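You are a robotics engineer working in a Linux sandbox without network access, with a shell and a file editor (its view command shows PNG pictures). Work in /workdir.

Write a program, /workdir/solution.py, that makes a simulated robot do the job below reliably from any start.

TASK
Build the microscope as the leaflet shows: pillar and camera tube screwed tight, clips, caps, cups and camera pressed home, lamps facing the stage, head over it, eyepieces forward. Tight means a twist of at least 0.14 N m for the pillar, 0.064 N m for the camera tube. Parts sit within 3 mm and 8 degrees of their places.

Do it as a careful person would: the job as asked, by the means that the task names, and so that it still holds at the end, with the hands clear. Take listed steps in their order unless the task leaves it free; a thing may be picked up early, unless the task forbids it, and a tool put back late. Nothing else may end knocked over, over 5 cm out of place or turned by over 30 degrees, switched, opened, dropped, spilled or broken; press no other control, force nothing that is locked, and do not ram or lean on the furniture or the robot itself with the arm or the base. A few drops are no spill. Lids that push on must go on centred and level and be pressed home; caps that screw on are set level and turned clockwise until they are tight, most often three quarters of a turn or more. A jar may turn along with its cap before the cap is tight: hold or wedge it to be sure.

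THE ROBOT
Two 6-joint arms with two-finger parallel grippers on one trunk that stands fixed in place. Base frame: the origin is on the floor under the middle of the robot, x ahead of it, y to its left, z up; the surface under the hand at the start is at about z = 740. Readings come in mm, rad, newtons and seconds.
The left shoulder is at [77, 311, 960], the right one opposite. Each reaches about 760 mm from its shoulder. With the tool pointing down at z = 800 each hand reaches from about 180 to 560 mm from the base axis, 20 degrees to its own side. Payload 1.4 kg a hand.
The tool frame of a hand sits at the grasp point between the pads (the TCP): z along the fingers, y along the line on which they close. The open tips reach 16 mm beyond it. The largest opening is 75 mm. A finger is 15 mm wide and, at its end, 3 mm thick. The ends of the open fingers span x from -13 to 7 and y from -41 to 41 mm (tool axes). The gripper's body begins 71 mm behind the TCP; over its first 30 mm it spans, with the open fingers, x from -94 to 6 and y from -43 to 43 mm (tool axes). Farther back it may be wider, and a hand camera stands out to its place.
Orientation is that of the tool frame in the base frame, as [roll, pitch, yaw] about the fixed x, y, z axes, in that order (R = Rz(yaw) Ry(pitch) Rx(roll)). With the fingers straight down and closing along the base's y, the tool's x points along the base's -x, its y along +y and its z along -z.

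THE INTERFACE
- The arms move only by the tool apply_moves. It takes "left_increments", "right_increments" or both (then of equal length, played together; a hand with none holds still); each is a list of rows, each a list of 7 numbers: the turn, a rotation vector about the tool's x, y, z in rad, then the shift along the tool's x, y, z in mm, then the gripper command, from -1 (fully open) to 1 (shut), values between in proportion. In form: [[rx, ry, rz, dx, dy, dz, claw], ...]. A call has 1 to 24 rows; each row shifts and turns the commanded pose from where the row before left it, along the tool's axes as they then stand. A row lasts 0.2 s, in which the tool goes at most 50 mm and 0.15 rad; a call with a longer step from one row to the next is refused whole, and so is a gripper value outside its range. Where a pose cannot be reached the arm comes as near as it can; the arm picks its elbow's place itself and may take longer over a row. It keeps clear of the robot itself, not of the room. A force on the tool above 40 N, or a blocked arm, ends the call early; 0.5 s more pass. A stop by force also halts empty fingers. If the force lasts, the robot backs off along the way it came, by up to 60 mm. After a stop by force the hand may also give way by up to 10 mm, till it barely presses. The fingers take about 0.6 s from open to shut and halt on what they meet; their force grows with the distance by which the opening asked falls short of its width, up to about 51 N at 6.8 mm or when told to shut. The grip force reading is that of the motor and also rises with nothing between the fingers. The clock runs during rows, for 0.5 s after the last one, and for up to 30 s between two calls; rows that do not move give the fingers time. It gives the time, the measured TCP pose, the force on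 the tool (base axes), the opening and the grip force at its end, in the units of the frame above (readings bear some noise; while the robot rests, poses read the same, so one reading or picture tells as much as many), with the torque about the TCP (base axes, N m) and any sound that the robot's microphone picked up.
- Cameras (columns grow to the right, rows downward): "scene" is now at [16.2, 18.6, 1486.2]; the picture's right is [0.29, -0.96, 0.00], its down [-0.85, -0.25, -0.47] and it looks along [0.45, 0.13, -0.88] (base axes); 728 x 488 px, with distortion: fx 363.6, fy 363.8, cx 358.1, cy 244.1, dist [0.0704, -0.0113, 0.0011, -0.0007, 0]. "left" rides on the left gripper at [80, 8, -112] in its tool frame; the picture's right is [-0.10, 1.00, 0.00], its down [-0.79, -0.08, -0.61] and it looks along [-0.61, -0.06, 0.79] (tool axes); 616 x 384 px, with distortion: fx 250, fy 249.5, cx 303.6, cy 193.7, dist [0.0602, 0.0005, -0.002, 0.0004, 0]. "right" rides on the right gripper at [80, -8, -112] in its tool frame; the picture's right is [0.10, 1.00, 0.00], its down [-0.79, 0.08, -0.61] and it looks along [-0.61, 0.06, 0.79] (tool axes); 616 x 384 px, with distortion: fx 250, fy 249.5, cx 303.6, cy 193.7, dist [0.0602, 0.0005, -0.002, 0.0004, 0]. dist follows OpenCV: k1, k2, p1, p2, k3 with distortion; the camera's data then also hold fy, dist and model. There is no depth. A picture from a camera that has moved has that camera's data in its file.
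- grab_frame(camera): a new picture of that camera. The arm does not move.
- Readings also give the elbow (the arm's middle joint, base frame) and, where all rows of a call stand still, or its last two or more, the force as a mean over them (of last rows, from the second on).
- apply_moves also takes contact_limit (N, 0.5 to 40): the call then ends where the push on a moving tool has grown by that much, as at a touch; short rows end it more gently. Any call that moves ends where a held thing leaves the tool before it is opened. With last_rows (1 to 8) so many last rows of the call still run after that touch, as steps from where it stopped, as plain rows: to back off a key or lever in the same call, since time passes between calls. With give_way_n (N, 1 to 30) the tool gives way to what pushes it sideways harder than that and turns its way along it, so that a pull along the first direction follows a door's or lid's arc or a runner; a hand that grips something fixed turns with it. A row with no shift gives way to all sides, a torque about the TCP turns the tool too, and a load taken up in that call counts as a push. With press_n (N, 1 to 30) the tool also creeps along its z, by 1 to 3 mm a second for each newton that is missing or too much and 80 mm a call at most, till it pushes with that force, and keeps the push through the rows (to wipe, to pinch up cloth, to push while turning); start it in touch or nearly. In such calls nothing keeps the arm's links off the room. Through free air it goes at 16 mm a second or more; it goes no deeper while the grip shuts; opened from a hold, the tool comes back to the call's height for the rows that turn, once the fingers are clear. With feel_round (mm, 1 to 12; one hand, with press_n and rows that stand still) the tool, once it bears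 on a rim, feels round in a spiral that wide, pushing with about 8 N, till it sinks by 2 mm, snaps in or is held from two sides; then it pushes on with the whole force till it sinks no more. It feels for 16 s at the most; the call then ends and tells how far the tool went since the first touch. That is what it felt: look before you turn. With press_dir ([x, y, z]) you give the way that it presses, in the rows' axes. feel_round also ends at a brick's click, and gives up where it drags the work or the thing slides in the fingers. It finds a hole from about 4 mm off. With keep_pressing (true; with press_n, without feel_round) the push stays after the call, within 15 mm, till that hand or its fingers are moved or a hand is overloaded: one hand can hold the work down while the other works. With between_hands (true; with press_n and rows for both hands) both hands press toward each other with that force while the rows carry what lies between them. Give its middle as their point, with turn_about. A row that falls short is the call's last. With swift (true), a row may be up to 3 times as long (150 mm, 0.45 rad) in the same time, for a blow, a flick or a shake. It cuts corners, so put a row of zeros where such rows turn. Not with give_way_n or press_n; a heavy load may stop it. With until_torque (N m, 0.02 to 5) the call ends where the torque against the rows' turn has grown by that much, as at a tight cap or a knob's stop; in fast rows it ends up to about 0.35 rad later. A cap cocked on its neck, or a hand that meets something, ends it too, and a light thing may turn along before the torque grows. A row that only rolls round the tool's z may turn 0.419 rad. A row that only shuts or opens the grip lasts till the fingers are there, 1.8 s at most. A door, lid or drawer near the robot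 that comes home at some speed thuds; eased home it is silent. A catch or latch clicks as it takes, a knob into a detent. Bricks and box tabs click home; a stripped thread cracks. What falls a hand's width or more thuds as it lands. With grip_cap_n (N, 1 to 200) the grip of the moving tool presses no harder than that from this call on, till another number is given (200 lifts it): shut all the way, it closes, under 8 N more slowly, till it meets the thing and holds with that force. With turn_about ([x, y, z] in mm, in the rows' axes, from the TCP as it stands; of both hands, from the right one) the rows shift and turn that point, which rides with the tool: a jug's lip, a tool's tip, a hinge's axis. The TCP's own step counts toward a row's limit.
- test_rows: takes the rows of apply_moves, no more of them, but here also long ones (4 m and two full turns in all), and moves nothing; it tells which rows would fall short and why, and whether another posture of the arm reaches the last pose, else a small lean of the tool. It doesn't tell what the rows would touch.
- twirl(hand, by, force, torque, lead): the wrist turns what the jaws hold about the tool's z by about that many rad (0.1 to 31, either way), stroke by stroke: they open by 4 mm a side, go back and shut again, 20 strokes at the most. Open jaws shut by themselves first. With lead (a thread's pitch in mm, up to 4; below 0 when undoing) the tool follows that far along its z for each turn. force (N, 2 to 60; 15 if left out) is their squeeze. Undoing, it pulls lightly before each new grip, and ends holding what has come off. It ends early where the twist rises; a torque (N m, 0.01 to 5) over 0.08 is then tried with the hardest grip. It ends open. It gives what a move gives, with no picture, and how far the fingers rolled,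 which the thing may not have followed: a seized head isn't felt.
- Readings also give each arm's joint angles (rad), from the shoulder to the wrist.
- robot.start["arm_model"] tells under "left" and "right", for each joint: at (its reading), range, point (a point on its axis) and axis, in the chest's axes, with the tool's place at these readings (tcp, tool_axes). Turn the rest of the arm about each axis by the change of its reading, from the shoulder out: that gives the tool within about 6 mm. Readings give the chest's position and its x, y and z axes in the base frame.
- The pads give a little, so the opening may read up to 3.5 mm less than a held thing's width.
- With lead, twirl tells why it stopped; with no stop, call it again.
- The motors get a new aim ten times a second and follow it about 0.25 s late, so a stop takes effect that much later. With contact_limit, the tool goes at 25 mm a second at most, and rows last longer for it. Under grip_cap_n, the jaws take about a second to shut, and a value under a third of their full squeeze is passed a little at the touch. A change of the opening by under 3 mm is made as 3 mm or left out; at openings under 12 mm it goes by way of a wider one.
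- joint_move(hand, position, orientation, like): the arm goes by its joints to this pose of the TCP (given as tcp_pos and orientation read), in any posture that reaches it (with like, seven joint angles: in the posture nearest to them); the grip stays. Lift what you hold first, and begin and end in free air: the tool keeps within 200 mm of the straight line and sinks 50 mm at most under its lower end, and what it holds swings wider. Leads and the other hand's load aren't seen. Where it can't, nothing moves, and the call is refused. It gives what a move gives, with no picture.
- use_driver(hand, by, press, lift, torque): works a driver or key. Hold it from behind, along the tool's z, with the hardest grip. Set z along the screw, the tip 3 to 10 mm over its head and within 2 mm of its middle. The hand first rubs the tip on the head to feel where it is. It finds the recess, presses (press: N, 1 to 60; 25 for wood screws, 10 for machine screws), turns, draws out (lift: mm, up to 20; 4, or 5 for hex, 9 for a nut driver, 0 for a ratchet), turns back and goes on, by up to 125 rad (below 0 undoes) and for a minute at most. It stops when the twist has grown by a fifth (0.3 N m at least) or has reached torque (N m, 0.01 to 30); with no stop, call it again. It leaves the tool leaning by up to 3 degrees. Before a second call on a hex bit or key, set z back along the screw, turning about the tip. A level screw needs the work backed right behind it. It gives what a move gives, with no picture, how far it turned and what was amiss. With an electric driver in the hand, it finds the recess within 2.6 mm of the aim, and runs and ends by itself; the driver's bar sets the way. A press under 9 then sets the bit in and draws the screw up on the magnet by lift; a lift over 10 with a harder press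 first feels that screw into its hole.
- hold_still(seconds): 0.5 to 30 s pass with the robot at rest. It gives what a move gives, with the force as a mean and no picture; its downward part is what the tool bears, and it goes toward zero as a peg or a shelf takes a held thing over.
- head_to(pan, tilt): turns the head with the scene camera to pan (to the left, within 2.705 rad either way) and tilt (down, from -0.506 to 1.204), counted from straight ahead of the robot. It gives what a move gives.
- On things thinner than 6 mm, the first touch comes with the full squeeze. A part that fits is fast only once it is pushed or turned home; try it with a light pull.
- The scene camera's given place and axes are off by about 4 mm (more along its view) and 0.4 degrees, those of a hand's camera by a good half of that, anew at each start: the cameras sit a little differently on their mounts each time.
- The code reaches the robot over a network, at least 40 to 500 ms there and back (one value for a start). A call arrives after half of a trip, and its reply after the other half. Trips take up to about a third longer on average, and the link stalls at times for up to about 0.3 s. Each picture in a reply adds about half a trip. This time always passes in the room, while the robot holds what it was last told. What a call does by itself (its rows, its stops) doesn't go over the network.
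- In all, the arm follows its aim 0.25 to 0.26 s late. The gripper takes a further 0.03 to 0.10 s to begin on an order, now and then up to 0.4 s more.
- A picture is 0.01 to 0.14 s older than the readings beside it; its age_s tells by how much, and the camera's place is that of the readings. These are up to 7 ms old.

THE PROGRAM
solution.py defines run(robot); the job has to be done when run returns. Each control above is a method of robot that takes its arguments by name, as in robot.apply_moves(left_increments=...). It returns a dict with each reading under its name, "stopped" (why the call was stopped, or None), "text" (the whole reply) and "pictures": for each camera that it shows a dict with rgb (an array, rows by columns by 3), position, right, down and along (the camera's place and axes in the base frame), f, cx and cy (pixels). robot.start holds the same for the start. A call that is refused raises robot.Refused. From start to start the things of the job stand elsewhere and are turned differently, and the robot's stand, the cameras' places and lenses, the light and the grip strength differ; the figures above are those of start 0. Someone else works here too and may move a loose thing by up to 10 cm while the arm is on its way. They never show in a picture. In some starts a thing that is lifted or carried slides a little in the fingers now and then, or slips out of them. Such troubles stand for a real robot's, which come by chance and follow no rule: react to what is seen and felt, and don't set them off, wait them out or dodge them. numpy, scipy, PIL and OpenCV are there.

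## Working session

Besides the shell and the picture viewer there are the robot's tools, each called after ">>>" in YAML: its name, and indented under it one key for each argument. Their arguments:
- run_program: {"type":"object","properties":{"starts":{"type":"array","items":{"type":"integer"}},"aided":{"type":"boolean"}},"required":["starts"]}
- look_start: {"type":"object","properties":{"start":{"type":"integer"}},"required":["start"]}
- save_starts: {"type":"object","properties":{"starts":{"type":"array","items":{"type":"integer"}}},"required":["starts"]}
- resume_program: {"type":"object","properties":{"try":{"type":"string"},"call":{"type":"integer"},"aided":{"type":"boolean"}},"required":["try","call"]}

Start 0 reads:
clock: 0.0
left_tcp_pos: [256.4, 467.1, 1009.7]
left_orientation: [3.126, -0.001, -3.138]
left_wrist_force: [0.6, -0.2, -0.1]
left_wrist_torque: [0.03, 0.02, 0.0]
left_width: 74.9
left_grasp_force: 0.1
left_joint angles: [-0.6, 0.079, 0.0, 1.627, 1.429, 1.585, -0.595]
left_elbow: [92.9, 322.9, 1222.9]
right_tcp_pos: [257.7, -80.2, 1004.2]
right_orientation: [-3.138, -0.018, -3.135]
right_wrist_force: [0.0, 0.1, 0.4]
right_wrist_torque: [0.03, 0.01, 0.02]
right_width: 74.9
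right_grasp_force: 0.0
right_joint angles: [0.735, 0.229, 0.0, 1.478, 1.452, 1.562, 0.728]
right_elbow: [119.1, -247.1, 1216.9]
chest position: [-0.0, -0.1, 960.0]
chest axes: [[1.0, 0.0004, 0.0], [-0.0004, 1.0, 0.0], [0.0, 0.0, 1.0]]
head pan, tilt: [0.29, 1.082]
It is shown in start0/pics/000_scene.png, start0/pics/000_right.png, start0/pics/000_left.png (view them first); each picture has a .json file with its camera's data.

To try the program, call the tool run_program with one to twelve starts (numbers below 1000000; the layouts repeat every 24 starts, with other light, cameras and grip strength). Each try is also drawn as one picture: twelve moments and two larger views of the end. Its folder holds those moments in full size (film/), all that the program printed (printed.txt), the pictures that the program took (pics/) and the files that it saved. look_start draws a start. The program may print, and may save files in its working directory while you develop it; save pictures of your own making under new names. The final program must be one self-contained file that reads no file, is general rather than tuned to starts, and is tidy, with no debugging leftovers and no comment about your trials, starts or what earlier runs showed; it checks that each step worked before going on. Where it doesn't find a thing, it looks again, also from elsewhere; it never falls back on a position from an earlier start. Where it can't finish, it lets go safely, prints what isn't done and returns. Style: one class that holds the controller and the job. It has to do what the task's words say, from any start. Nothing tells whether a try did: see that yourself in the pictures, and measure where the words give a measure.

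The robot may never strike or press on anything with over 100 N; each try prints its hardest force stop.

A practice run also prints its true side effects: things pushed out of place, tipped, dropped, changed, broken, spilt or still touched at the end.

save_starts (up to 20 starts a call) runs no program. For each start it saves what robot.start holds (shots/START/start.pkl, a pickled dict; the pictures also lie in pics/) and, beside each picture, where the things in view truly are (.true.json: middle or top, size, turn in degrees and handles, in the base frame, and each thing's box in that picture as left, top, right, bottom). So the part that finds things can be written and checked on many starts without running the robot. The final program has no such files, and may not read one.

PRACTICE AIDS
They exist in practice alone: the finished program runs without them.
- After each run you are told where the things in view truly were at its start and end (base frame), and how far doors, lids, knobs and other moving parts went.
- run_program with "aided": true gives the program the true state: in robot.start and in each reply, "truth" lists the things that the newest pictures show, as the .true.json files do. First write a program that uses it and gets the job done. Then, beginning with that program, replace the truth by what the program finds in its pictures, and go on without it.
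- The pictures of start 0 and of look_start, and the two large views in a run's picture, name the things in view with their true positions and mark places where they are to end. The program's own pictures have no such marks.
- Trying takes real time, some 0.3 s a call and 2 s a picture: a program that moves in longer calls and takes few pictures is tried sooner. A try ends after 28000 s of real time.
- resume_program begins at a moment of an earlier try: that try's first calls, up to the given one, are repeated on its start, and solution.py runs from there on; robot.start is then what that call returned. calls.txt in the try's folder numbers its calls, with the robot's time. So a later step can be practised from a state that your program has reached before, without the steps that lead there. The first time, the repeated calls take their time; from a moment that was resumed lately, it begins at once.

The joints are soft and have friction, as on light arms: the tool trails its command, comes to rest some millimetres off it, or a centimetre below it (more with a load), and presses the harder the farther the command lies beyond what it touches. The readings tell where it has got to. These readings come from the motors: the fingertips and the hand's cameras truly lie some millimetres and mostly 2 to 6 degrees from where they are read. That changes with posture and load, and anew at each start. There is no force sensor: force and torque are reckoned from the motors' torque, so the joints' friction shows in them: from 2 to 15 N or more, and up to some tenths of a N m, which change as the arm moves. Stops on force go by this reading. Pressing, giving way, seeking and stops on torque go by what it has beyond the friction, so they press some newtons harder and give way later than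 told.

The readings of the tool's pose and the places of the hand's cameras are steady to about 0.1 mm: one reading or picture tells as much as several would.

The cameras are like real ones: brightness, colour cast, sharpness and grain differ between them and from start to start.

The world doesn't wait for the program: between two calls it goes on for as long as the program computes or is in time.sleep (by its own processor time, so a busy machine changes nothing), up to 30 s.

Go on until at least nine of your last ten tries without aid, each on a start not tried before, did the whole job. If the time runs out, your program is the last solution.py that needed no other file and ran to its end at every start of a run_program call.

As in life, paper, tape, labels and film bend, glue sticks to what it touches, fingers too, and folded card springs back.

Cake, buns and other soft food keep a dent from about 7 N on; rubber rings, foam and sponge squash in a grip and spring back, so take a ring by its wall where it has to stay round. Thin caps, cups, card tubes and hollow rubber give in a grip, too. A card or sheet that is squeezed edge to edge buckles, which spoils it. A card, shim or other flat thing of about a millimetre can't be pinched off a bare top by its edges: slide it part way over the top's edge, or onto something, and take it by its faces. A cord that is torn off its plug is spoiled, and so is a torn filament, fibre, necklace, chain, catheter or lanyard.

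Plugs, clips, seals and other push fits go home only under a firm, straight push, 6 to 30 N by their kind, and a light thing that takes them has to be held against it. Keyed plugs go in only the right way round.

```bash
cd /workdir; ls -laR . | head -50; nproc; free -g; python3 -V; pip list 2>/dev/null
```

```text
.:
total 16
drwxr-xr-x  4 agent agent 4096 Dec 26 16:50 .
drwxr-xr-x 22 root  root  4096 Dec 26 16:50 ..
drwxr-xr-x  2 agent agent 4096 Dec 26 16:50 pics
drwxr-xr-x  3 agent agent 4096 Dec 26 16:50 start0

./pics:
total 8
drwxr-xr-x 2 agent agent 4096 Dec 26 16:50 .
drwxr-xr-x 4 agent agent 4096 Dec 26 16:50 ..

./start0:
total 12
drwxr-xr-x 3 agent agent 4096 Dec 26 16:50 .
drwxr-xr-x 4 agent agent 4096 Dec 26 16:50 ..
drwxr-xr-x 2 agent agent 4096 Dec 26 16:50 pics

./start0/pics:
total 1192
drwxr-xr-x 2 agent agent   4096 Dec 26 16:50 .
drwxr-xr-x 3 agent agent   4096 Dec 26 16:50 ..
-rw-r--r-- 1 agent agent    274 Jan  1  1970 000_left.json
-rw-r--r-- 1 agent agent 346388 Jan  1  1970 000_left.png
-rw-r--r-- 1 agent agent    272 Jan  1  1970 000_right.json
-rw-r--r-- 1 agent agent 350709 Jan  1  1970 000_right.png
-rw-r--r-- 1 agent agent    272 Jan  1  1970 000_scene.json
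-rw-r--r-- 1 agent agent 498710 Jan  1  1970 000_scene.png
2
               total        used        free      shared  buff/cache   available
Mem:               3           0           3           0           0           3
Swap:              0           0           0
Python 3.13.15
```

View /workdir/start0/pics/000_scene.png

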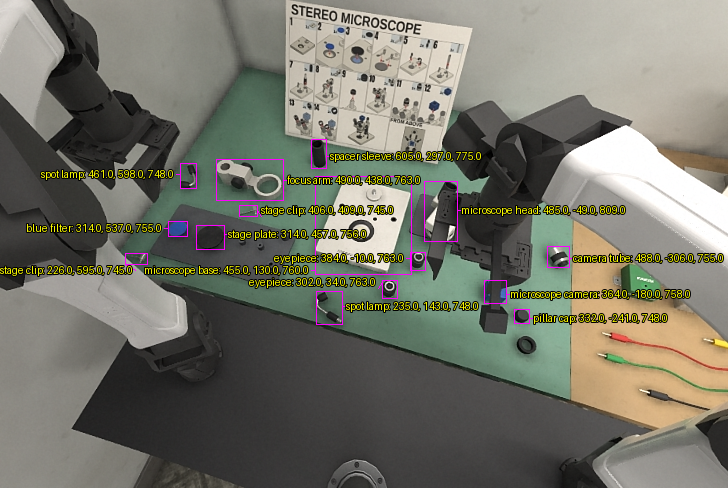

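View /workdir/start0/pics/000_right.png

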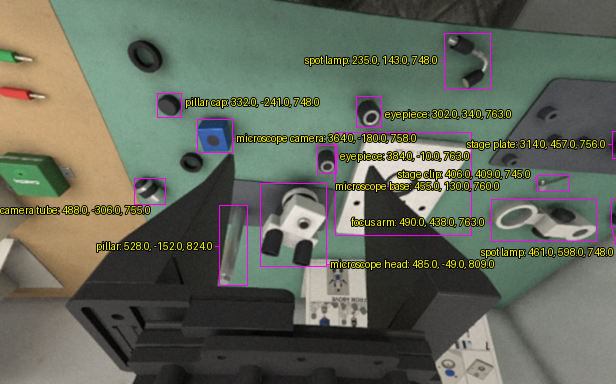

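View /workdir/start0/pics/000_left.png

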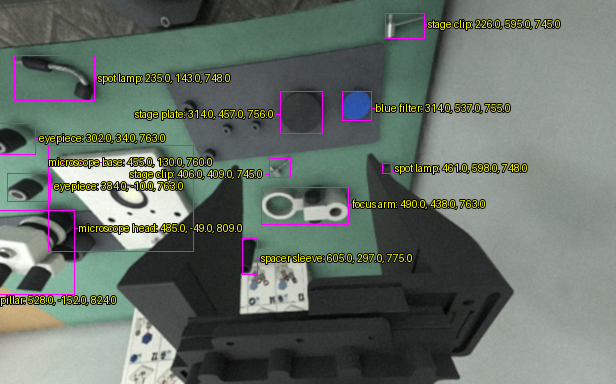

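>>> save_starts:
  starts: [0,1,2,3,4,5,6,7,8,9,10,11]

```text
shots/0: start.pkl, pics/000_scene.true.json, pics/000_right.true.json, pics/000_left.true.json
shots/1: start.pkl, pics/000_scene.true.json, pics/000_right.true.json, pics/000_left.true.json
shots/2: start.pkl, pics/000_scene.true.json, pics/000_right.true.json, pics/000_left.true.json
shots/3: start.pkl, pics/000_scene.true.json, pics/000_right.true.json, pics/000_left.true.json
shots/4: start.pkl, pics/000_scene.true.json, pics/000_right.true.json, pics/000_left.true.json
shots/5: start.pkl, pics/000_scene.true.json, pics/000_right.true.json, pics/000_left.true.json
shots/6: start.pkl, pics/000_scene.true.json, pics/000_right.true.json, pics/000_left.true.json
shots/7: start.pkl, pics/000_scene.true.json, pics/000_right.true.json, pics/000_left.true.json
shots/8: start.pkl, pics/000_scene.true.json, pics/000_right.true.json, pics/000_left.true.json
shots/9: start.pkl, pics/000_scene.true.json, pics/000_right.true.json, pics/000_left.true.json
shots/10: start.pkl, pics/000_scene.true.json, pics/000_right.true.json, pics/000_left.true.json
shots/11: start.pkl, pics/000_scene.true.json, pics/000_right.true.json, pics/000_left.true.json
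```

```bash
cd /workdir; cat start0/pics/*.json; python3 -c "
import numpy, scipy, cv2, PIL; print(numpy.__version__, scipy.__version__, cv2.__version__, PIL.__version__)"; python3 -c "help('modules')" 2>/dev/null | tail -80; which gcc g++ cc clang
```

```text
{"position": [176.4, 473.5, 1121.6], "right": [0.0929, 0.9956, 0.0134], "down": [0.7886, -0.0819, 0.6094], "along": [0.6078, -0.0461, -0.7927], "f": 250.0, "cx": 303.6, "cy": 193.7, "fy": 249.5, "dist": [0.0602, 0.0005, -0.002, 0.0004, 0], "model": "radial", "age_s": 0.108}{"position": [179.1, -87.2, 1117.3], "right": [-0.1046, 0.9945, -0.0037], "down": [0.7972, 0.0861, 0.5976], "along": [0.5945, 0.0595, -0.8019], "f": 250.0, "cx": 303.6, "cy": 193.7, "fy": 249.5, "dist": [0.0602, 0.0005, -0.002, 0.0004, 0], "model": "radial", "age_s": 0.1}{"position": [16.2, 18.6, 1486.2], "right": [0.2864, -0.9581, 0.0], "down": [-0.846, -0.2529, -0.4695], "along": [0.4498, 0.1345, -0.8829], "f": 363.6, "cx": 358.1, "cy": 244.1, "fy": 363.8, "dist": [0.0704, -0.0113, 0.0011, -0.0007, 0], "model": "radial", "age_s": 0.075}2.3.5 1.16.1 4.12.0 12.3.0
__future__          _string             fileinput           resource
__hello__           _strptime           fnmatch             rlcompleter
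__phello__          _struct             fractions           robot_link
_abc                _suggestions        fsspec              runpy
_aix_support        _symtable           ftplib              sched
_android_support    _sysconfig          functools           scipy
_apple_support      _sysconfigdata__linux_x86_64-linux-gnu gc                  secrets
_ast                _testbuffer         genericpath         select
_asyncio            _testcapi           getopt              selectors
_bisect             _testclinic         getpass             shelve
_blake2             _testclinic_limited gettext             shlex
_bz2                _testexternalinspection glfw                shutil
_codecs             _testimportmultiple glob                signal
_codecs_cn          _testinternalcapi   graphlib            site
_codecs_hk          _testlimitedcapi    grp                 smtplib
_codecs_iso2022     _testmultiphase     gzip                socket
_codecs_jp          _testsinglephase    hashlib             socketserver
_codecs_kr          _thread             heapq               sqlite3
_codecs_tw          _threading_local    hmac                sre_compile
_collections        _tokenize           html                sre_constants
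_collections_abc    _tracemalloc        http                sre_parse
_colorize           _typing             idlelib             ssl
_compat_pickle      _uuid               imaplib             stat
_compression        _warnings           importlib           statistics
_contextvars        _weakref            importlib_resources string
_csv                _weakrefset         inspect             stringprep
_ctypes             _xxtestfuzz         io                  struct
_ctypes_test        _zoneinfo           ipaddress           subprocess
_curses             abc                 itertools           symtable
_curses_panel       absl                json                sys
_datetime           antigravity         keyword             sysconfig
_dbm                argparse            linecache           syslog
_decimal            array               locale              tabnanny
_elementtree        ast                 logging             tarfile
_functools          asyncio             lzma                tempfile
_gdbm               atexit              mailbox             termios
_hashlib            base64              marshal             test
_heapq              bdb                 math                textwrap
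_imp                binascii            mimetypes           this
_interpchannels     bisect              mmap                threading
_interpqueues       builtins            modulefinder        time
_interpreters       bz2                 mujoco              timeit
_io                 cProfile            multiprocessing     tkinter
_ios_support        calendar            netrc               token
_json               cmath               ntpath              tokenize
_locale             cmd                 nturl2path          tomllib
_lsprof             code                numbers             trace
_lzma               codecs              numpy               traceback
_markupbase         codeop              opcode              tracemalloc
_md5                collections         operator            tty
_multibytecodec     colorsys            optparse            turtle
_multiprocessing    compileall          os                  turtledemo
_opcode             concurrent          pathlib             types
_opcode_metadata    configparser        pdb                 typing
_operator           contextlib          pickle              typing_extensions
_osx_support        contextvars         pickletools         unicodedata
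_pickle             copy                pkgutil             unittest
_posixshmem         copyreg             platform            urllib
_posixsubprocess    csv                 plistlib            uuid
_py_abc             ctypes              poplib              venv
_pydatetime         curses              posix               warnings
_pydecimal          cv2                 posixpath           wave
_pyio               dataclasses         pprint              weakref
_pylong             datetime            profile             webbrowser
_pyrepl             dbm                 pstats              wsgiref
_queue              decimal             pty                 xml
_random             difflib             pwd                 xmlrpc
_sha1               dis                 py_compile          xxlimited
_sha2               doctest             pyclbr              xxlimited_35
_sha3               email               pydoc               xxsubtype
_signal             encodings           pydoc_data          zipapp
_sitebuiltins       ensurepip           pyexpat             zipfile
_socket             enum                queue               zipimport
_sqlite3            errno               quopri              zipp
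_sre                etils               random              zlib
_ssl                faulthandler        re                  zoneinfo

Enter any module name to get more help.  Or, type "modules spam" to search
for modules whose name or summary contain the string "spam".
which: no gcc in (/usr/local/sbin:/usr/local/bin:/usr/sbin:/usr/bin:/sbin:/bin)
which: no g++ in (/usr/local/sbin:/usr/local/bin:/usr/sbin:/usr/bin:/sbin:/bin)
which: no cc in (/usr/local/sbin:/usr/local/bin:/usr/sbin:/usr/bin:/sbin:/bin)
which: no clang in (/usr/local/sbin:/usr/local/bin:/usr/sbin:/usr/bin:/sbin:/bin)
```

```bash
cd /workdir; ls shots/0 shots/0/pics; cat shots/0/pics/000_scene.true.json; echo; cat shots/0/pics/000_right.true.json; python3 -c "
import pickle
s=pickle.load(open('shots/0/start.pkl','rb'))
for k,v in s.items():
    if k=='pictures':
        for c,p in v.items(): print(c,{a:(b if a!='rgb' else b.shape) for a,b in p.items()})
    else: print(k,':',v)
"
```

```text
shots/0:
pics
start.pkl

shots/0/pics:
000_left.json
000_left.png
000_left.true.json
000_right.json
000_right.png
000_right.true.json
000_scene.json
000_scene.png
000_scene.true.json
{"time_s": 0.0, "things": [{"name": "microscope base", "centre": [455.0, 130.0, 760.0], "size": [170.0, 220.0, 41.0], "yaw": -91.0, "tilt": 0, "foot_top_z": [740.0, 781.0], "box": [315, 176, 411, 274]}, {"name": "blue filter", "centre": [314.0, 537.0, 755.0], "size": [40.0, 40.0, 3.0], "yaw": -90.0, "tilt": 0, "foot_top_z": [754.0, 757.0], "box": [168, 221, 187, 236]}, {"name": "stage plate", "centre": [314.0, 457.0, 756.0], "size": [60.0, 60.0, 5.0], "yaw": -90.0, "tilt": 0, "foot_top_z": [754.0, 759.0], "box": [196, 225, 224, 249]}, {"name": "spot lamp", "centre": [461.0, 598.0, 748.0], "size": [17.0, 44.0, 74.0], "yaw": 132.0, "tilt":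 90, "foot_top_z": [739.0, 758.0], "box": [180, 163, 196, 188]}, {"name": "spot lamp", "centre": [235.0, 143.0, 748.0], "size": [17.0, 44.0, 74.0], "yaw": -15.0, "tilt": 90, "foot_top_z": [739.0, 758.0], "box": [316, 291, 342, 324]}, {"name": "spacer sleeve", "centre": [605.0, 297.0, 775.0], "size": [32.0, 32.0, 70.0], "yaw": -25.0, "tilt": 0, "foot_top_z": [740.0, 810.0], "box": [311, 139, 326, 168]}, {"name": "focus arm", "centre": [490.0, 438.0, 763.0], "size": [68.0, 161.0, 46.0], "yaw": -2.0, "tilt": 0, "foot_top_z": [740.0, 786.0], "box": [216, 159, 283, 200]}, {"name": "microscope head", "centre": [485.0, -49.0, 809.0], "size": [90.0, 102.0, 123.0], "yaw": 69.0, "tilt": 6, "foot_top_z": [742.0, 877.0], "box": [424, 181, 457, 241]}, {"name": "eyepiece", "centre": [302.0, 34.0, 763.0], "size": [29.0, 29.0, 47.0], "yaw": 71.0, "tilt": 0, "foot_top_z": [740.0, 787.0], "box": [382, 280, 397, 298]}, {"name": "eyepiece", "centre": [384.0, -10.0, 763.0], "size": [29.0, 29.0, 47.0], "yaw": -113.0, "tilt": 0, "foot_top_z": [740.0, 787.0], "box": [410, 252, 425, 270]}, {"name": "stage clip", "centre": [406.0, 409.0, 745.0], "size": [11.0, 44.0, 23.0], "yaw": 124.0, "tilt": 90, "foot_top_z": [738.0, 751.0], "box": [239, 205, 257, 216]}, {"name": "stage clip", "centre": [226.0, 595.0, 745.0], "size": [11.0, 44.0, 23.0], "yaw": 94.0, "tilt": 90, "foot_top_z": [738.0, 751.0], "box": [125, 253, 147, 264]}, {"name": "pillar", "centre": [528.0, -152.0, 824.0], "size": [22.0, 22.0, 158.0], "yaw": -92.0, "tilt": 0, "foot_top_z": [745.0, 903.0]}, {"name": "pillar cap", "centre": [332.0, -241.0, 748.0], "size": [26.0, 26.0, 16.0], "yaw": 20.0, "tilt": 0, "foot_top_z": [740.0, 756.0], "box": [514, 309, 529, 323]}, {"name": "camera tube", "centre": [488.0, -306.0, 755.0], "size": [30.0,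 30.0, 40.0], "yaw": -148.0, "tilt": 90, "foot_top_z": [740.0, 770.0], "box": [547, 246, 569, 267]}, {"name": "microscope camera", "centre": [364.0, -180.0, 758.0], "size": [38.0, 38.0, 36.0], "yaw": 8.0, "tilt": 0, "foot_top_z": [740.0, 776.0], "box": [484, 280, 506, 303]}]}
{"time_s": 0.0, "things": [{"name": "microscope base", "centre": [455.0, 130.0, 760.0], "size": [170.0, 220.0, 41.0], "yaw": -91.0, "tilt": 0, "foot_top_z": [740.0, 781.0], "box": [335, 132, 471, 235]}, {"name": "blue filter", "centre": [314.0, 537.0, 755.0], "size": [40.0, 40.0, 3.0], "yaw": -90.0, "tilt": 0, "foot_top_z": [754.0, 757.0]}, {"name": "stage plate", "centre": [314.0, 457.0, 756.0], "size": [60.0, 60.0, 5.0], "yaw": -90.0, "tilt": 0, "foot_top_z": [754.0, 759.0], "box": [612, 131, 631, 158]}, {"name": "spot lamp", "centre": [461.0, 598.0, 748.0], "size": [17.0, 44.0, 74.0], "yaw": 132.0, "tilt": 90, "foot_top_z": [739.0, 758.0], "box": [611, 199, 630, 226]}, {"name": "spot lamp", "centre": [235.0, 143.0, 748.0], "size": [17.0, 44.0, 74.0], "yaw": -15.0, "tilt": 90, "foot_top_z": [739.0, 758.0], "box": [444, 33, 490, 89]}, {"name": "spacer sleeve", "centre": [605.0, 297.0, 775.0], "size": [32.0, 32.0, 70.0], "yaw": -25.0, "tilt": 0, "foot_top_z": [740.0, 810.0]}, {"name": "focus arm", "centre": [490.0, 438.0, 763.0], "size": [68.0, 161.0, 46.0], "yaw": -2.0, "tilt": 0, "foot_top_z": [740.0, 786.0], "box": [491, 199, 596, 241]}, {"name": "microscope head", "centre": [485.0, -49.0, 809.0], "size": [90.0, 102.0, 123.0], "yaw": 69.0, "tilt": 6, "foot_top_z": [742.0, 877.0], "box": [260, 183, 326, 266]}, {"name": "eyepiece", "centre": [302.0, 34.0, 763.0], "size": [29.0, 29.0, 47.0], "yaw": 71.0, "tilt": 0, "foot_top_z": [740.0, 787.0], "box": [356, 96, 381, 127]}, {"name": "eyepiece", "centre":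 [384.0, -10.0, 763.0], "size": [29.0, 29.0, 47.0], "yaw": -113.0, "tilt": 0, "foot_top_z": [740.0, 787.0], "box": [317, 145, 336, 173]}, {"name": "stage clip", "centre": [406.0, 409.0, 745.0], "size": [11.0, 44.0, 23.0], "yaw": 124.0, "tilt": 90, "foot_top_z": [738.0, 751.0], "box": [537, 175, 569, 191]}, {"name": "stage clip", "centre": [226.0, 595.0, 745.0], "size": [11.0, 44.0, 23.0], "yaw": 94.0, "tilt": 90, "foot_top_z": [738.0, 751.0]}, {"name": "pillar", "centre": [528.0, -152.0, 824.0], "size": [22.0, 22.0, 158.0], "yaw": -92.0, "tilt": 0, "foot_top_z": [745.0, 903.0], "box": [219, 205, 247, 285]}, {"name": "pillar cap", "centre": [332.0, -241.0, 748.0], "size": [26.0, 26.0, 16.0], "yaw": 20.0, "tilt": 0, "foot_top_z": [740.0, 756.0], "box": [157, 93, 181, 117]}, {"name": "camera tube", "centre": [488.0, -306.0, 755.0], "size": [30.0, 30.0, 40.0], "yaw": -148.0, "tilt": 90, "foot_top_z": [740.0, 770.0], "box": [134, 178, 165, 204]}, {"name": "microscope camera", "centre": [364.0, -180.0, 758.0], "size": [38.0, 38.0, 36.0], "yaw": 8.0, "tilt": 0, "foot_top_z": [740.0, 776.0], "box": [197, 119, 232, 152]}]}stopped : None
text : clock: 0.0
left_tcp_pos: [256.4, 467.1, 1009.7]
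left_orientation: [3.126, -0.001, -3.138]
left_wrist_force: [0.6, -0.2, -0.1]
left_wrist_torque: [0.03, 0.02, 0.0]
left_width: 74.9
left_grasp_force: 0.1
left_joint angles: [-0.6, 0.079, 0.0, 1.627, 1.429, 1.585, -0.595]
left_elbow: [92.9, 322.9, 1222.9]
right_tcp_pos: [257.7, -80.2, 1004.2]
right_orientation: [-3.138, -0.018, -3.135]
right_wrist_force: [0.0, 0.1, 0.4]
right_wrist_torque: [0.03, 0.01, 0.02]
right_width: 74.9
right_grasp_force: 0.0
right_joint angles: [0.735, 0.229, 0.0, 1.478, 1.452, 1.562, 0.728]
right_elbow: [119.1, -247.1, 1216.9]
chest position: [-0.0, -0.1, 960.0]
chest axes: [[1.0, 0.0004, 0.0], [-0.0004, 1.0, 0.0], [0.0, 0.0, 1.0]]
head pan, tilt: [0.29, 1.082]
clock : 0.0
left_tcp_pos : [256.4, 467.1, 1009.7]
left_orientation : [3.126, -0.001, -3.138]
left_wrist_force : [0.6, -0.2, -0.1]
left_wrist_torque : [0.03, 0.02, 0.0]
left_width : 74.9
left_grasp_force : 0.1
left_joint angles : [-0.6, 0.079, 0.0, 1.627, 1.429, 1.585, -0.595]
left_elbow : [92.9, 322.9, 1222.9]
right_tcp_pos : [257.7, -80.2, 1004.2]
right_orientation : [-3.138, -0.018, -3.135]
right_wrist_force : [0.0, 0.1, 0.4]
right_wrist_torque : [0.03, 0.01, 0.02]
right_width : 74.9
right_grasp_force : 0.0
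right_joint angles : [0.735, 0.229, 0.0, 1.478, 1.452, 1.562, 0.728]
right_elbow : [119.1, -247.1, 1216.9]
chest position : [-0.0, -0.1, 960.0]
chest axes : [[1.0, 0.0004, 0.0], [-0.0004, 1.0, 0.0], [0.0, 0.0, 1.0]]
head pan, tilt : [0.29, 1.082]
scene {'position': array([  16.2,   18.6, 1486.2]), 'right': array([ 0.2864, -0.9581,  0.    ]), 'down': array([-0.846 , -0.2529, -0.4695]), 'along': array([ 0.4498,  0.1345, -0.8829]), 'f': 363.6, 'cx': 358.1, 'cy': 244.1, 'fy': 363.8, 'dist': array([ 0.0704, -0.0113,  0.0011, -0.0007,  0.    ]), 'model': 'radial', 'age_s': 0.075, 'rgb': (488, 728, 3)}
right {'position': array([ 179.1,  -87.2, 1117.3]), 'right': array([-0.1046,  0.9945, -0.0037]), 'down': array([0.7972, 0.0861, 0.5976]), 'along': array([ 0.5945,  0.0595, -0.8019]), 'f': 250.0, 'cx': 303.6, 'cy': 193.7, 'fy': 249.5, 'dist': array([ 0.0602,  0.0005, -0.002 ,  0.0004,  0.    ]), 'model': 'radial', 'age_s': 0.1, 'rgb': (384, 616, 3)}
left {'position': array([ 176.4,  473.5, 1121.6]), 'right': array([0.0929, 0.9956, 0.0134]), 'down': array([ 0.7886, -0.0819,  0.6094]), 'along': array([ 0.6078, -0.0461, -0.7927]), 'f': 250.0, 'cx': 303.6, 'cy': 193.7, 'fy': 249.5, 'dist': array([ 0.0602,  0.0005, -0.002 ,  0.0004,  0.    ]), 'model': 'radial', 'age_s': 0.108, 'rgb': (384, 616, 3)}
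arm_model : {'left': {'at': [-0.59952, 0.07784, 0.0, 1.62717, 1.42925, 1.58406, -0.59568], 'range': [[-2.58309, 3.01942], [-1.53589, 2.05949], [0.0, 0.0], [0.03491, 3.05433], [-1.53589, 1.53589], [0.03491, 3.10669], [-2.05949, 2.05949]], 'point': [[60.0, 300.0, -40.9], [76.5, 311.3, 0.0], [76.5, 311.3, 0.0], [93.5, 322.8, 263.2], [300.5, 464.4, 289.9], [333.6, 487.0, 216.2], [300.9, 465.2, 180.6]], 'axis': [[0.0, 0.0, -1.0], [-0.5643, 0.8256, 0.0], [0.0, 0.0, 0.0], [-0.5643, 0.8256, 0.0], [-0.5643, 0.8256, 0.0], [0.8256, 0.5643, 0.0074], [0.0014, -0.0151, 0.9999]], 'slides': [False, False, False, False, False, False, False], 'tcp': [256.7, 467.0, 49.7], 'tool_axes': [[-1.0, -0.0039, 0.0013], [-0.0039, 0.9999, 0.0151], [-0.0014, 0.0151, -0.9999]]}, 'right': {'at': [0.73443, 0.22794, 0.0, 1.47794, 1.45124, 1.56259, 0.72833], 'range': [[-2.58309, 3.01942], [-1.53589, 2.05949], [0.0, 0.0], [0.03491, 3.05433], [-1.53589, 1.53589], [0.03491, 3.10669], [-2.05949, 2.05949]], 'point': [[60.0, -300.0, -40.9], [74.8, -286.6, 0.0], [74.8, -286.6, 0.0], [119.1, -246.6, 257.2], [305.3, -78.5, 283.6], [333.8, -52.8, 209.0], [303.8, -79.4, 174.3]], 'axis': [[0.0, 0.0, 1.0], [-0.6702, 0.7422, 0.0], [0.0, 0.0, 0.0], [-0.6702, 0.7422, 0.0], [-0.6702, 0.7422, 0.0], [-0.7421, -0.6701, 0.0156], [-0.017, -0.0044, -0.9998]], 'slides': [False, False, False, False, False, False, False], 'tcp': [257.6, -80.3, 44.1], 'tool_axes': [[-0.9998, -0.006, 0.0171], [-0.0061, 1.0, -0.0043], [-0.017, -0.0044, -0.9998]]}}
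```

```bash
cd /workdir; mkdir -p dev tmp; cat > dev/mont.py <<'E'
import cv2,numpy as np,sys
def mont(files,out,cols=3,scale=1.0,labels=True):
    ims=[cv2.imread(f) if isinstance(f,str) else f for f in files]
    h=max(i.shape[0] for i in ims);w=max(i.shape[1] for i in ims)
    rows=(len(ims)+cols-1)//cols
    M=np.zeros((rows*h,cols*w,3),np.uint8)
    for k,i in enumerate(ims):
        i=i.copy()
        if labels and isinstance(files[k],str): cv2.putText(i,files[k][-28:],(3,12),0,0.45,(0,255,255),1)
        M[k//cols*h:k//cols*h+i.shape[0],k%cols*w:k%cols*w+i.shape[1]]=i
    if scale!=1: M=cv2.resize(M,None,fx=scale,fy=scale,interpolation=cv2.INTER_CUBIC if scale>1 else cv2.INTER_AREA)
    cv2.imwrite(out,M)
if __name__=='__main__':
    mont(sys.argv[4:],sys.argv[1],int(sys.argv[2]),float(sys.argv[3]))
E
python3 dev/mont.py tmp/a.png 2 1.2 shots/{0,1,2,3}/pics/000_scene.png
python3 - <<'E'
import json
for s in range(12):
    print('---',s)
    seen={}
    for c in ['scene','left','right']:
        for t in json.load(open(f'shots/{s}/pics/000_{c}.true.json'))['things']:
            seen[(t['name'],tuple(t['centre']))]=t
    for k,t in sorted(seen.items()):
        if s<3: print(t['name'],t['centre'],t['size'],t['yaw'],t['tilt'],t['foot_top_z'],[k for k in t if k not in('name','centre','size','yaw','tilt','foot_top_z','box')])
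E
```

```text
--- 0
blue filter [314.0, 537.0, 755.0] [40.0, 40.0, 3.0] -90.0 0 [754.0, 757.0] []
camera tube [488.0, -306.0, 755.0] [30.0, 30.0, 40.0] -148.0 90 [740.0, 770.0] []
eyepiece [302.0, 34.0, 763.0] [29.0, 29.0, 47.0] 71.0 0 [740.0, 787.0] []
eyepiece [384.0, -10.0, 763.0] [29.0, 29.0, 47.0] -113.0 0 [740.0, 787.0] []
focus arm [490.0, 438.0, 763.0] [68.0, 161.0, 46.0] -2.0 0 [740.0, 786.0] []
microscope base [455.0, 130.0, 760.0] [170.0, 220.0, 41.0] -91.0 0 [740.0, 781.0] []
microscope camera [364.0, -180.0, 758.0] [38.0, 38.0, 36.0] 8.0 0 [740.0, 776.0] []
microscope head [485.0, -49.0, 809.0] [90.0, 102.0, 123.0] 69.0 6 [742.0, 877.0] []
pillar [528.0, -152.0, 824.0] [22.0, 22.0, 158.0] -92.0 0 [745.0, 903.0] []
pillar cap [332.0, -241.0, 748.0] [26.0, 26.0, 16.0] 20.0 0 [740.0, 756.0] []
spacer sleeve [605.0, 297.0, 775.0] [32.0, 32.0, 70.0] -25.0 0 [740.0, 810.0] []
spot lamp [235.0, 143.0, 748.0] [17.0, 44.0, 74.0] -15.0 90 [739.0, 758.0] []
spot lamp [461.0, 598.0, 748.0] [17.0, 44.0, 74.0] 132.0 90 [739.0, 758.0] []
stage clip [226.0, 595.0, 745.0] [11.0, 44.0, 23.0] 94.0 90 [738.0, 751.0] []
stage clip [406.0, 409.0, 745.0] [11.0, 44.0, 23.0] 124.0 90 [738.0, 751.0] []
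stage plate [314.0, 457.0, 756.0] [60.0, 60.0, 5.0] -90.0 0 [754.0, 759.0] []
--- 1
blue filter [314.0, 437.0, 755.0] [40.0, 40.0, 3.0] -90.0 0 [754.0, 757.0] []
camera tube [307.0, -98.0, 755.0] [30.0, 30.0, 40.0] 133.0 90 [740.0, 770.0] []
eyepiece [290.0, 53.0, 763.0] [29.0, 29.0, 47.0] -174.0 0 [740.0, 787.0] []
eyepiece [292.0, -184.0, 763.0] [29.0, 29.0, 47.0] 124.0 0 [740.0, 787.0] []
focus arm [528.0, 301.0, 763.0] [68.0, 161.0, 46.0] -126.0 0 [740.0, 786.0] []
microscope base [477.0, 32.0, 760.0] [170.0, 220.0, 41.0] -85.0 0 [740.0, 781.0] []
microscope camera [370.0, -222.0, 758.0] [38.0, 38.0, 36.0] 128.0 0 [740.0, 776.0] []
microscope head [501.0, -168.0, 811.0] [90.0, 102.0, 123.0] -90.0 0 [749.0, 872.0] []
pillar [519.0, -268.0, 824.0] [22.0, 22.0, 158.0] -90.0 0 [745.0, 903.0] []
pillar cap [379.0, -164.0, 748.0] [26.0, 26.0, 16.0] -174.0 0 [740.0, 756.0] []
spacer sleeve [581.0, 160.0, 775.0] [32.0, 32.0, 70.0] 168.0 0 [740.0, 810.0] []
spot lamp [217.0, 173.0, 748.0] [17.0, 44.0, 74.0] -2.0 90 [739.0, 758.0] []
spot lamp [406.0, 304.0, 749.0] [17.0, 44.0, 74.0] -136.0 93 [735.0, 763.0] []
stage clip [365.0, 263.0, 750.0] [11.0, 44.0, 23.0] -153.0 90 [743.0, 756.0] []
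stage clip [501.0, 416.0, 745.0] [11.0, 44.0, 23.0] -33.0 90 [738.0, 751.0] []
stage plate [314.0, 357.0, 756.0] [60.0, 60.0, 5.0] -90.0 0 [754.0, 759.0] []
--- 2
blue filter [320.0, 414.0, 755.0] [40.0, 40.0, 3.0] -90.0 0 [754.0, 757.0] []
camera tube [295.0, 98.0, 755.0] [30.0, 30.0, 40.0] -19.0 90 [740.0, 770.0] []
eyepiece [293.0, -393.0, 763.0] [29.0, 29.0, 47.0] 63.0 0 [740.0, 787.0] []
eyepiece [604.0, -189.0, 763.0] [29.0, 29.0, 47.0] -4.0 0 [740.0, 787.0] []
focus arm [532.0, 207.0, 763.0] [68.0, 161.0, 46.0] -79.0 0 [740.0, 786.0] []
microscope base [466.0, -17.0, 760.0] [170.0, 220.0, 41.0] -88.0 0 [740.0, 781.0] []
microscope camera [483.0, -410.0, 758.0] [38.0, 38.0, 36.0] 177.0 0 [740.0, 776.0] []
microscope head [490.0, -205.0, 811.0] [90.0, 102.0, 123.0] -90.0 0 [749.0, 872.0] []
pillar [509.0, -305.0, 824.0] [22.0, 22.0, 158.0] -90.0 0 [745.0, 903.0] []
pillar cap [404.0, -330.0, 748.0] [26.0, 26.0, 16.0] -79.0 0 [740.0, 756.0] []
spacer sleeve [517.0, 431.0, 775.0] [32.0, 32.0, 70.0] 87.0 0 [740.0, 810.0] []
spot lamp [223.0, -128.0, 748.0] [17.0, 44.0, 74.0] -19.0 90 [739.0, 758.0] []
spot lamp [309.0, -157.0, 748.0] [17.0, 44.0, 74.0] 99.0 90 [739.0, 758.0] []
stage clip [301.0, -40.0, 745.0] [11.0, 44.0, 23.0] 16.0 90 [738.0, 751.0] []
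stage clip [456.0, 127.0, 745.0] [11.0, 44.0, 23.0] 54.0 90 [738.0, 751.0] []
stage plate [321.0, 334.0, 756.0] [60.0, 60.0, 5.0] -90.0 0 [754.0, 759.0] []
--- 3
--- 4
--- 5
--- 6
--- 7
--- 8
--- 9
--- 10
--- 11
```

View /workdir/tmp/a.png

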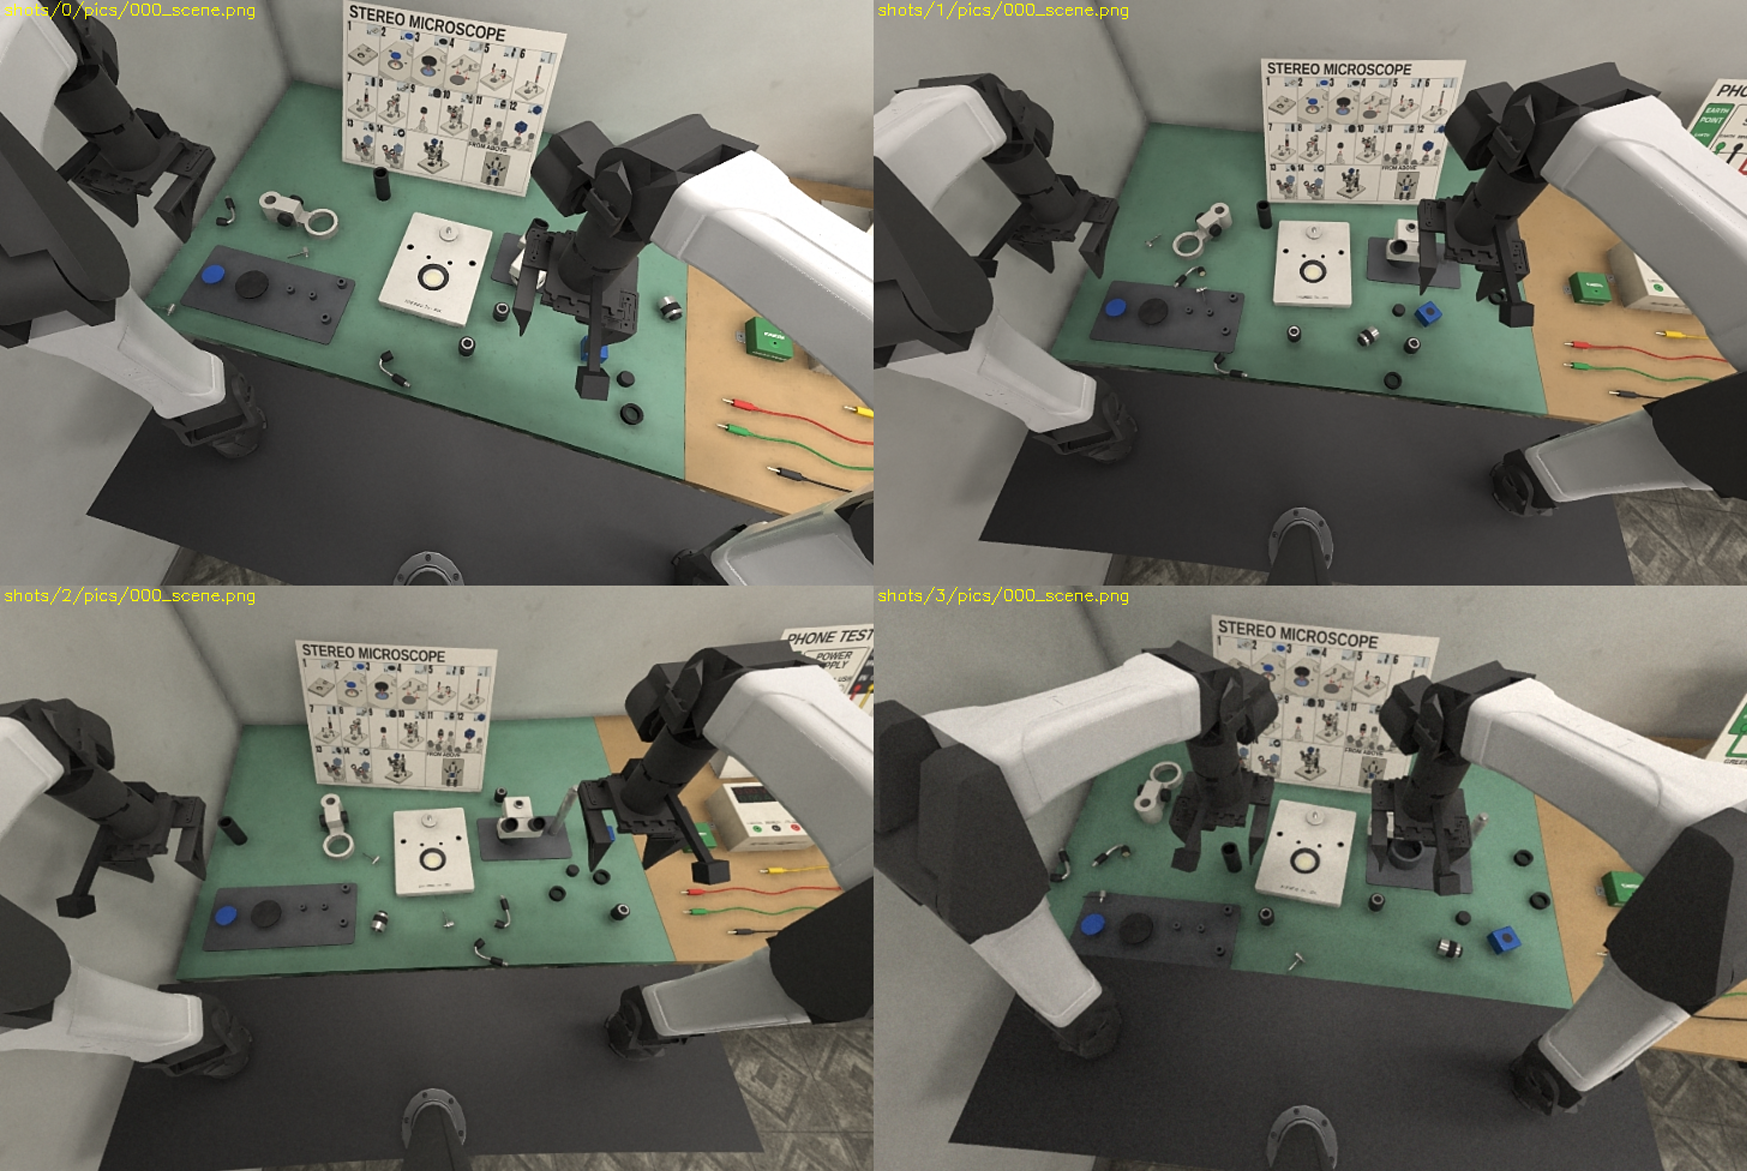

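>>> save_starts:
  starts: [12,13,14,15,16,17,18,19,20,21,22,23]

```text
shots/12: start.pkl, pics/000_scene.true.json, pics/000_right.true.json, pics/000_left.true.json
shots/13: start.pkl, pics/000_scene.true.json, pics/000_right.true.json, pics/000_left.true.json
shots/14: start.pkl, pics/000_scene.true.json, pics/000_right.true.json, pics/000_left.true.json
shots/15: start.pkl, pics/000_scene.true.json, pics/000_right.true.json, pics/000_left.true.json
shots/16: start.pkl, pics/000_scene.true.json, pics/000_right.true.json, pics/000_left.true.json
shots/17: start.pkl, pics/000_scene.true.json, pics/000_right.true.json, pics/000_left.true.json
shots/18: start.pkl, pics/000_scene.true.json, pics/000_right.true.json, pics/000_left.true.json
shots/19: start.pkl, pics/000_scene.true.json, pics/000_right.true.json, pics/000_left.true.json
shots/20: start.pkl, pics/000_scene.true.json, pics/000_right.true.json, pics/000_left.true.json
shots/21: start.pkl, pics/000_scene.true.json, pics/000_right.true.json, pics/000_left.true.json
shots/22: start.pkl, pics/000_scene.true.json, pics/000_right.true.json, pics/000_left.true.json
shots/23: start.pkl, pics/000_scene.true.json, pics/000_right.true.json, pics/000_left.true.json
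```

>>> look_start:
  start: 2

```text
clock: 0.0
left_tcp_pos: [305.6, 385.1, 964.0]
left_orientation: [3.13, -0.006, -3.133]
left_wrist_force: [0.6, 0.0, 0.4]
left_wrist_torque: [0.0, 0.02, 0.01]
left_width: 74.9
left_grasp_force: 0.1
left_joint angles: [-0.279, 0.117, 0.0, 1.766, 1.26, 1.583, -0.272]
left_elbow: [109.0, 314.0, 1221.8]
right_tcp_pos: [276.8, -280.8, 1010.5]
right_orientation: [3.133, 0.005, -3.138]
right_wrist_force: [-0.4, -0.6, 0.1]
right_wrist_torque: [0.0, -0.02, 0.01]
right_width: 74.9
right_grasp_force: 0.0
right_joint angles: [0.07, -0.04, 0.0, 1.744, 1.433, 1.562, 0.066]
right_elbow: [69.2, -299.2, 1224.0]
chest position: [0.0, -0.1, 960.1]
chest axes: [[1.0, 0.0, 0.0], [0.0, 1.0, 0.0], [0.0, 0.0, 1.0]]
head pan, tilt: [-0.031, 1.1]
pictures: runs/003_start2/pics/000_scene.png, runs/003_start2/pics/000_right.png, runs/003_start2/pics/000_left.png
```

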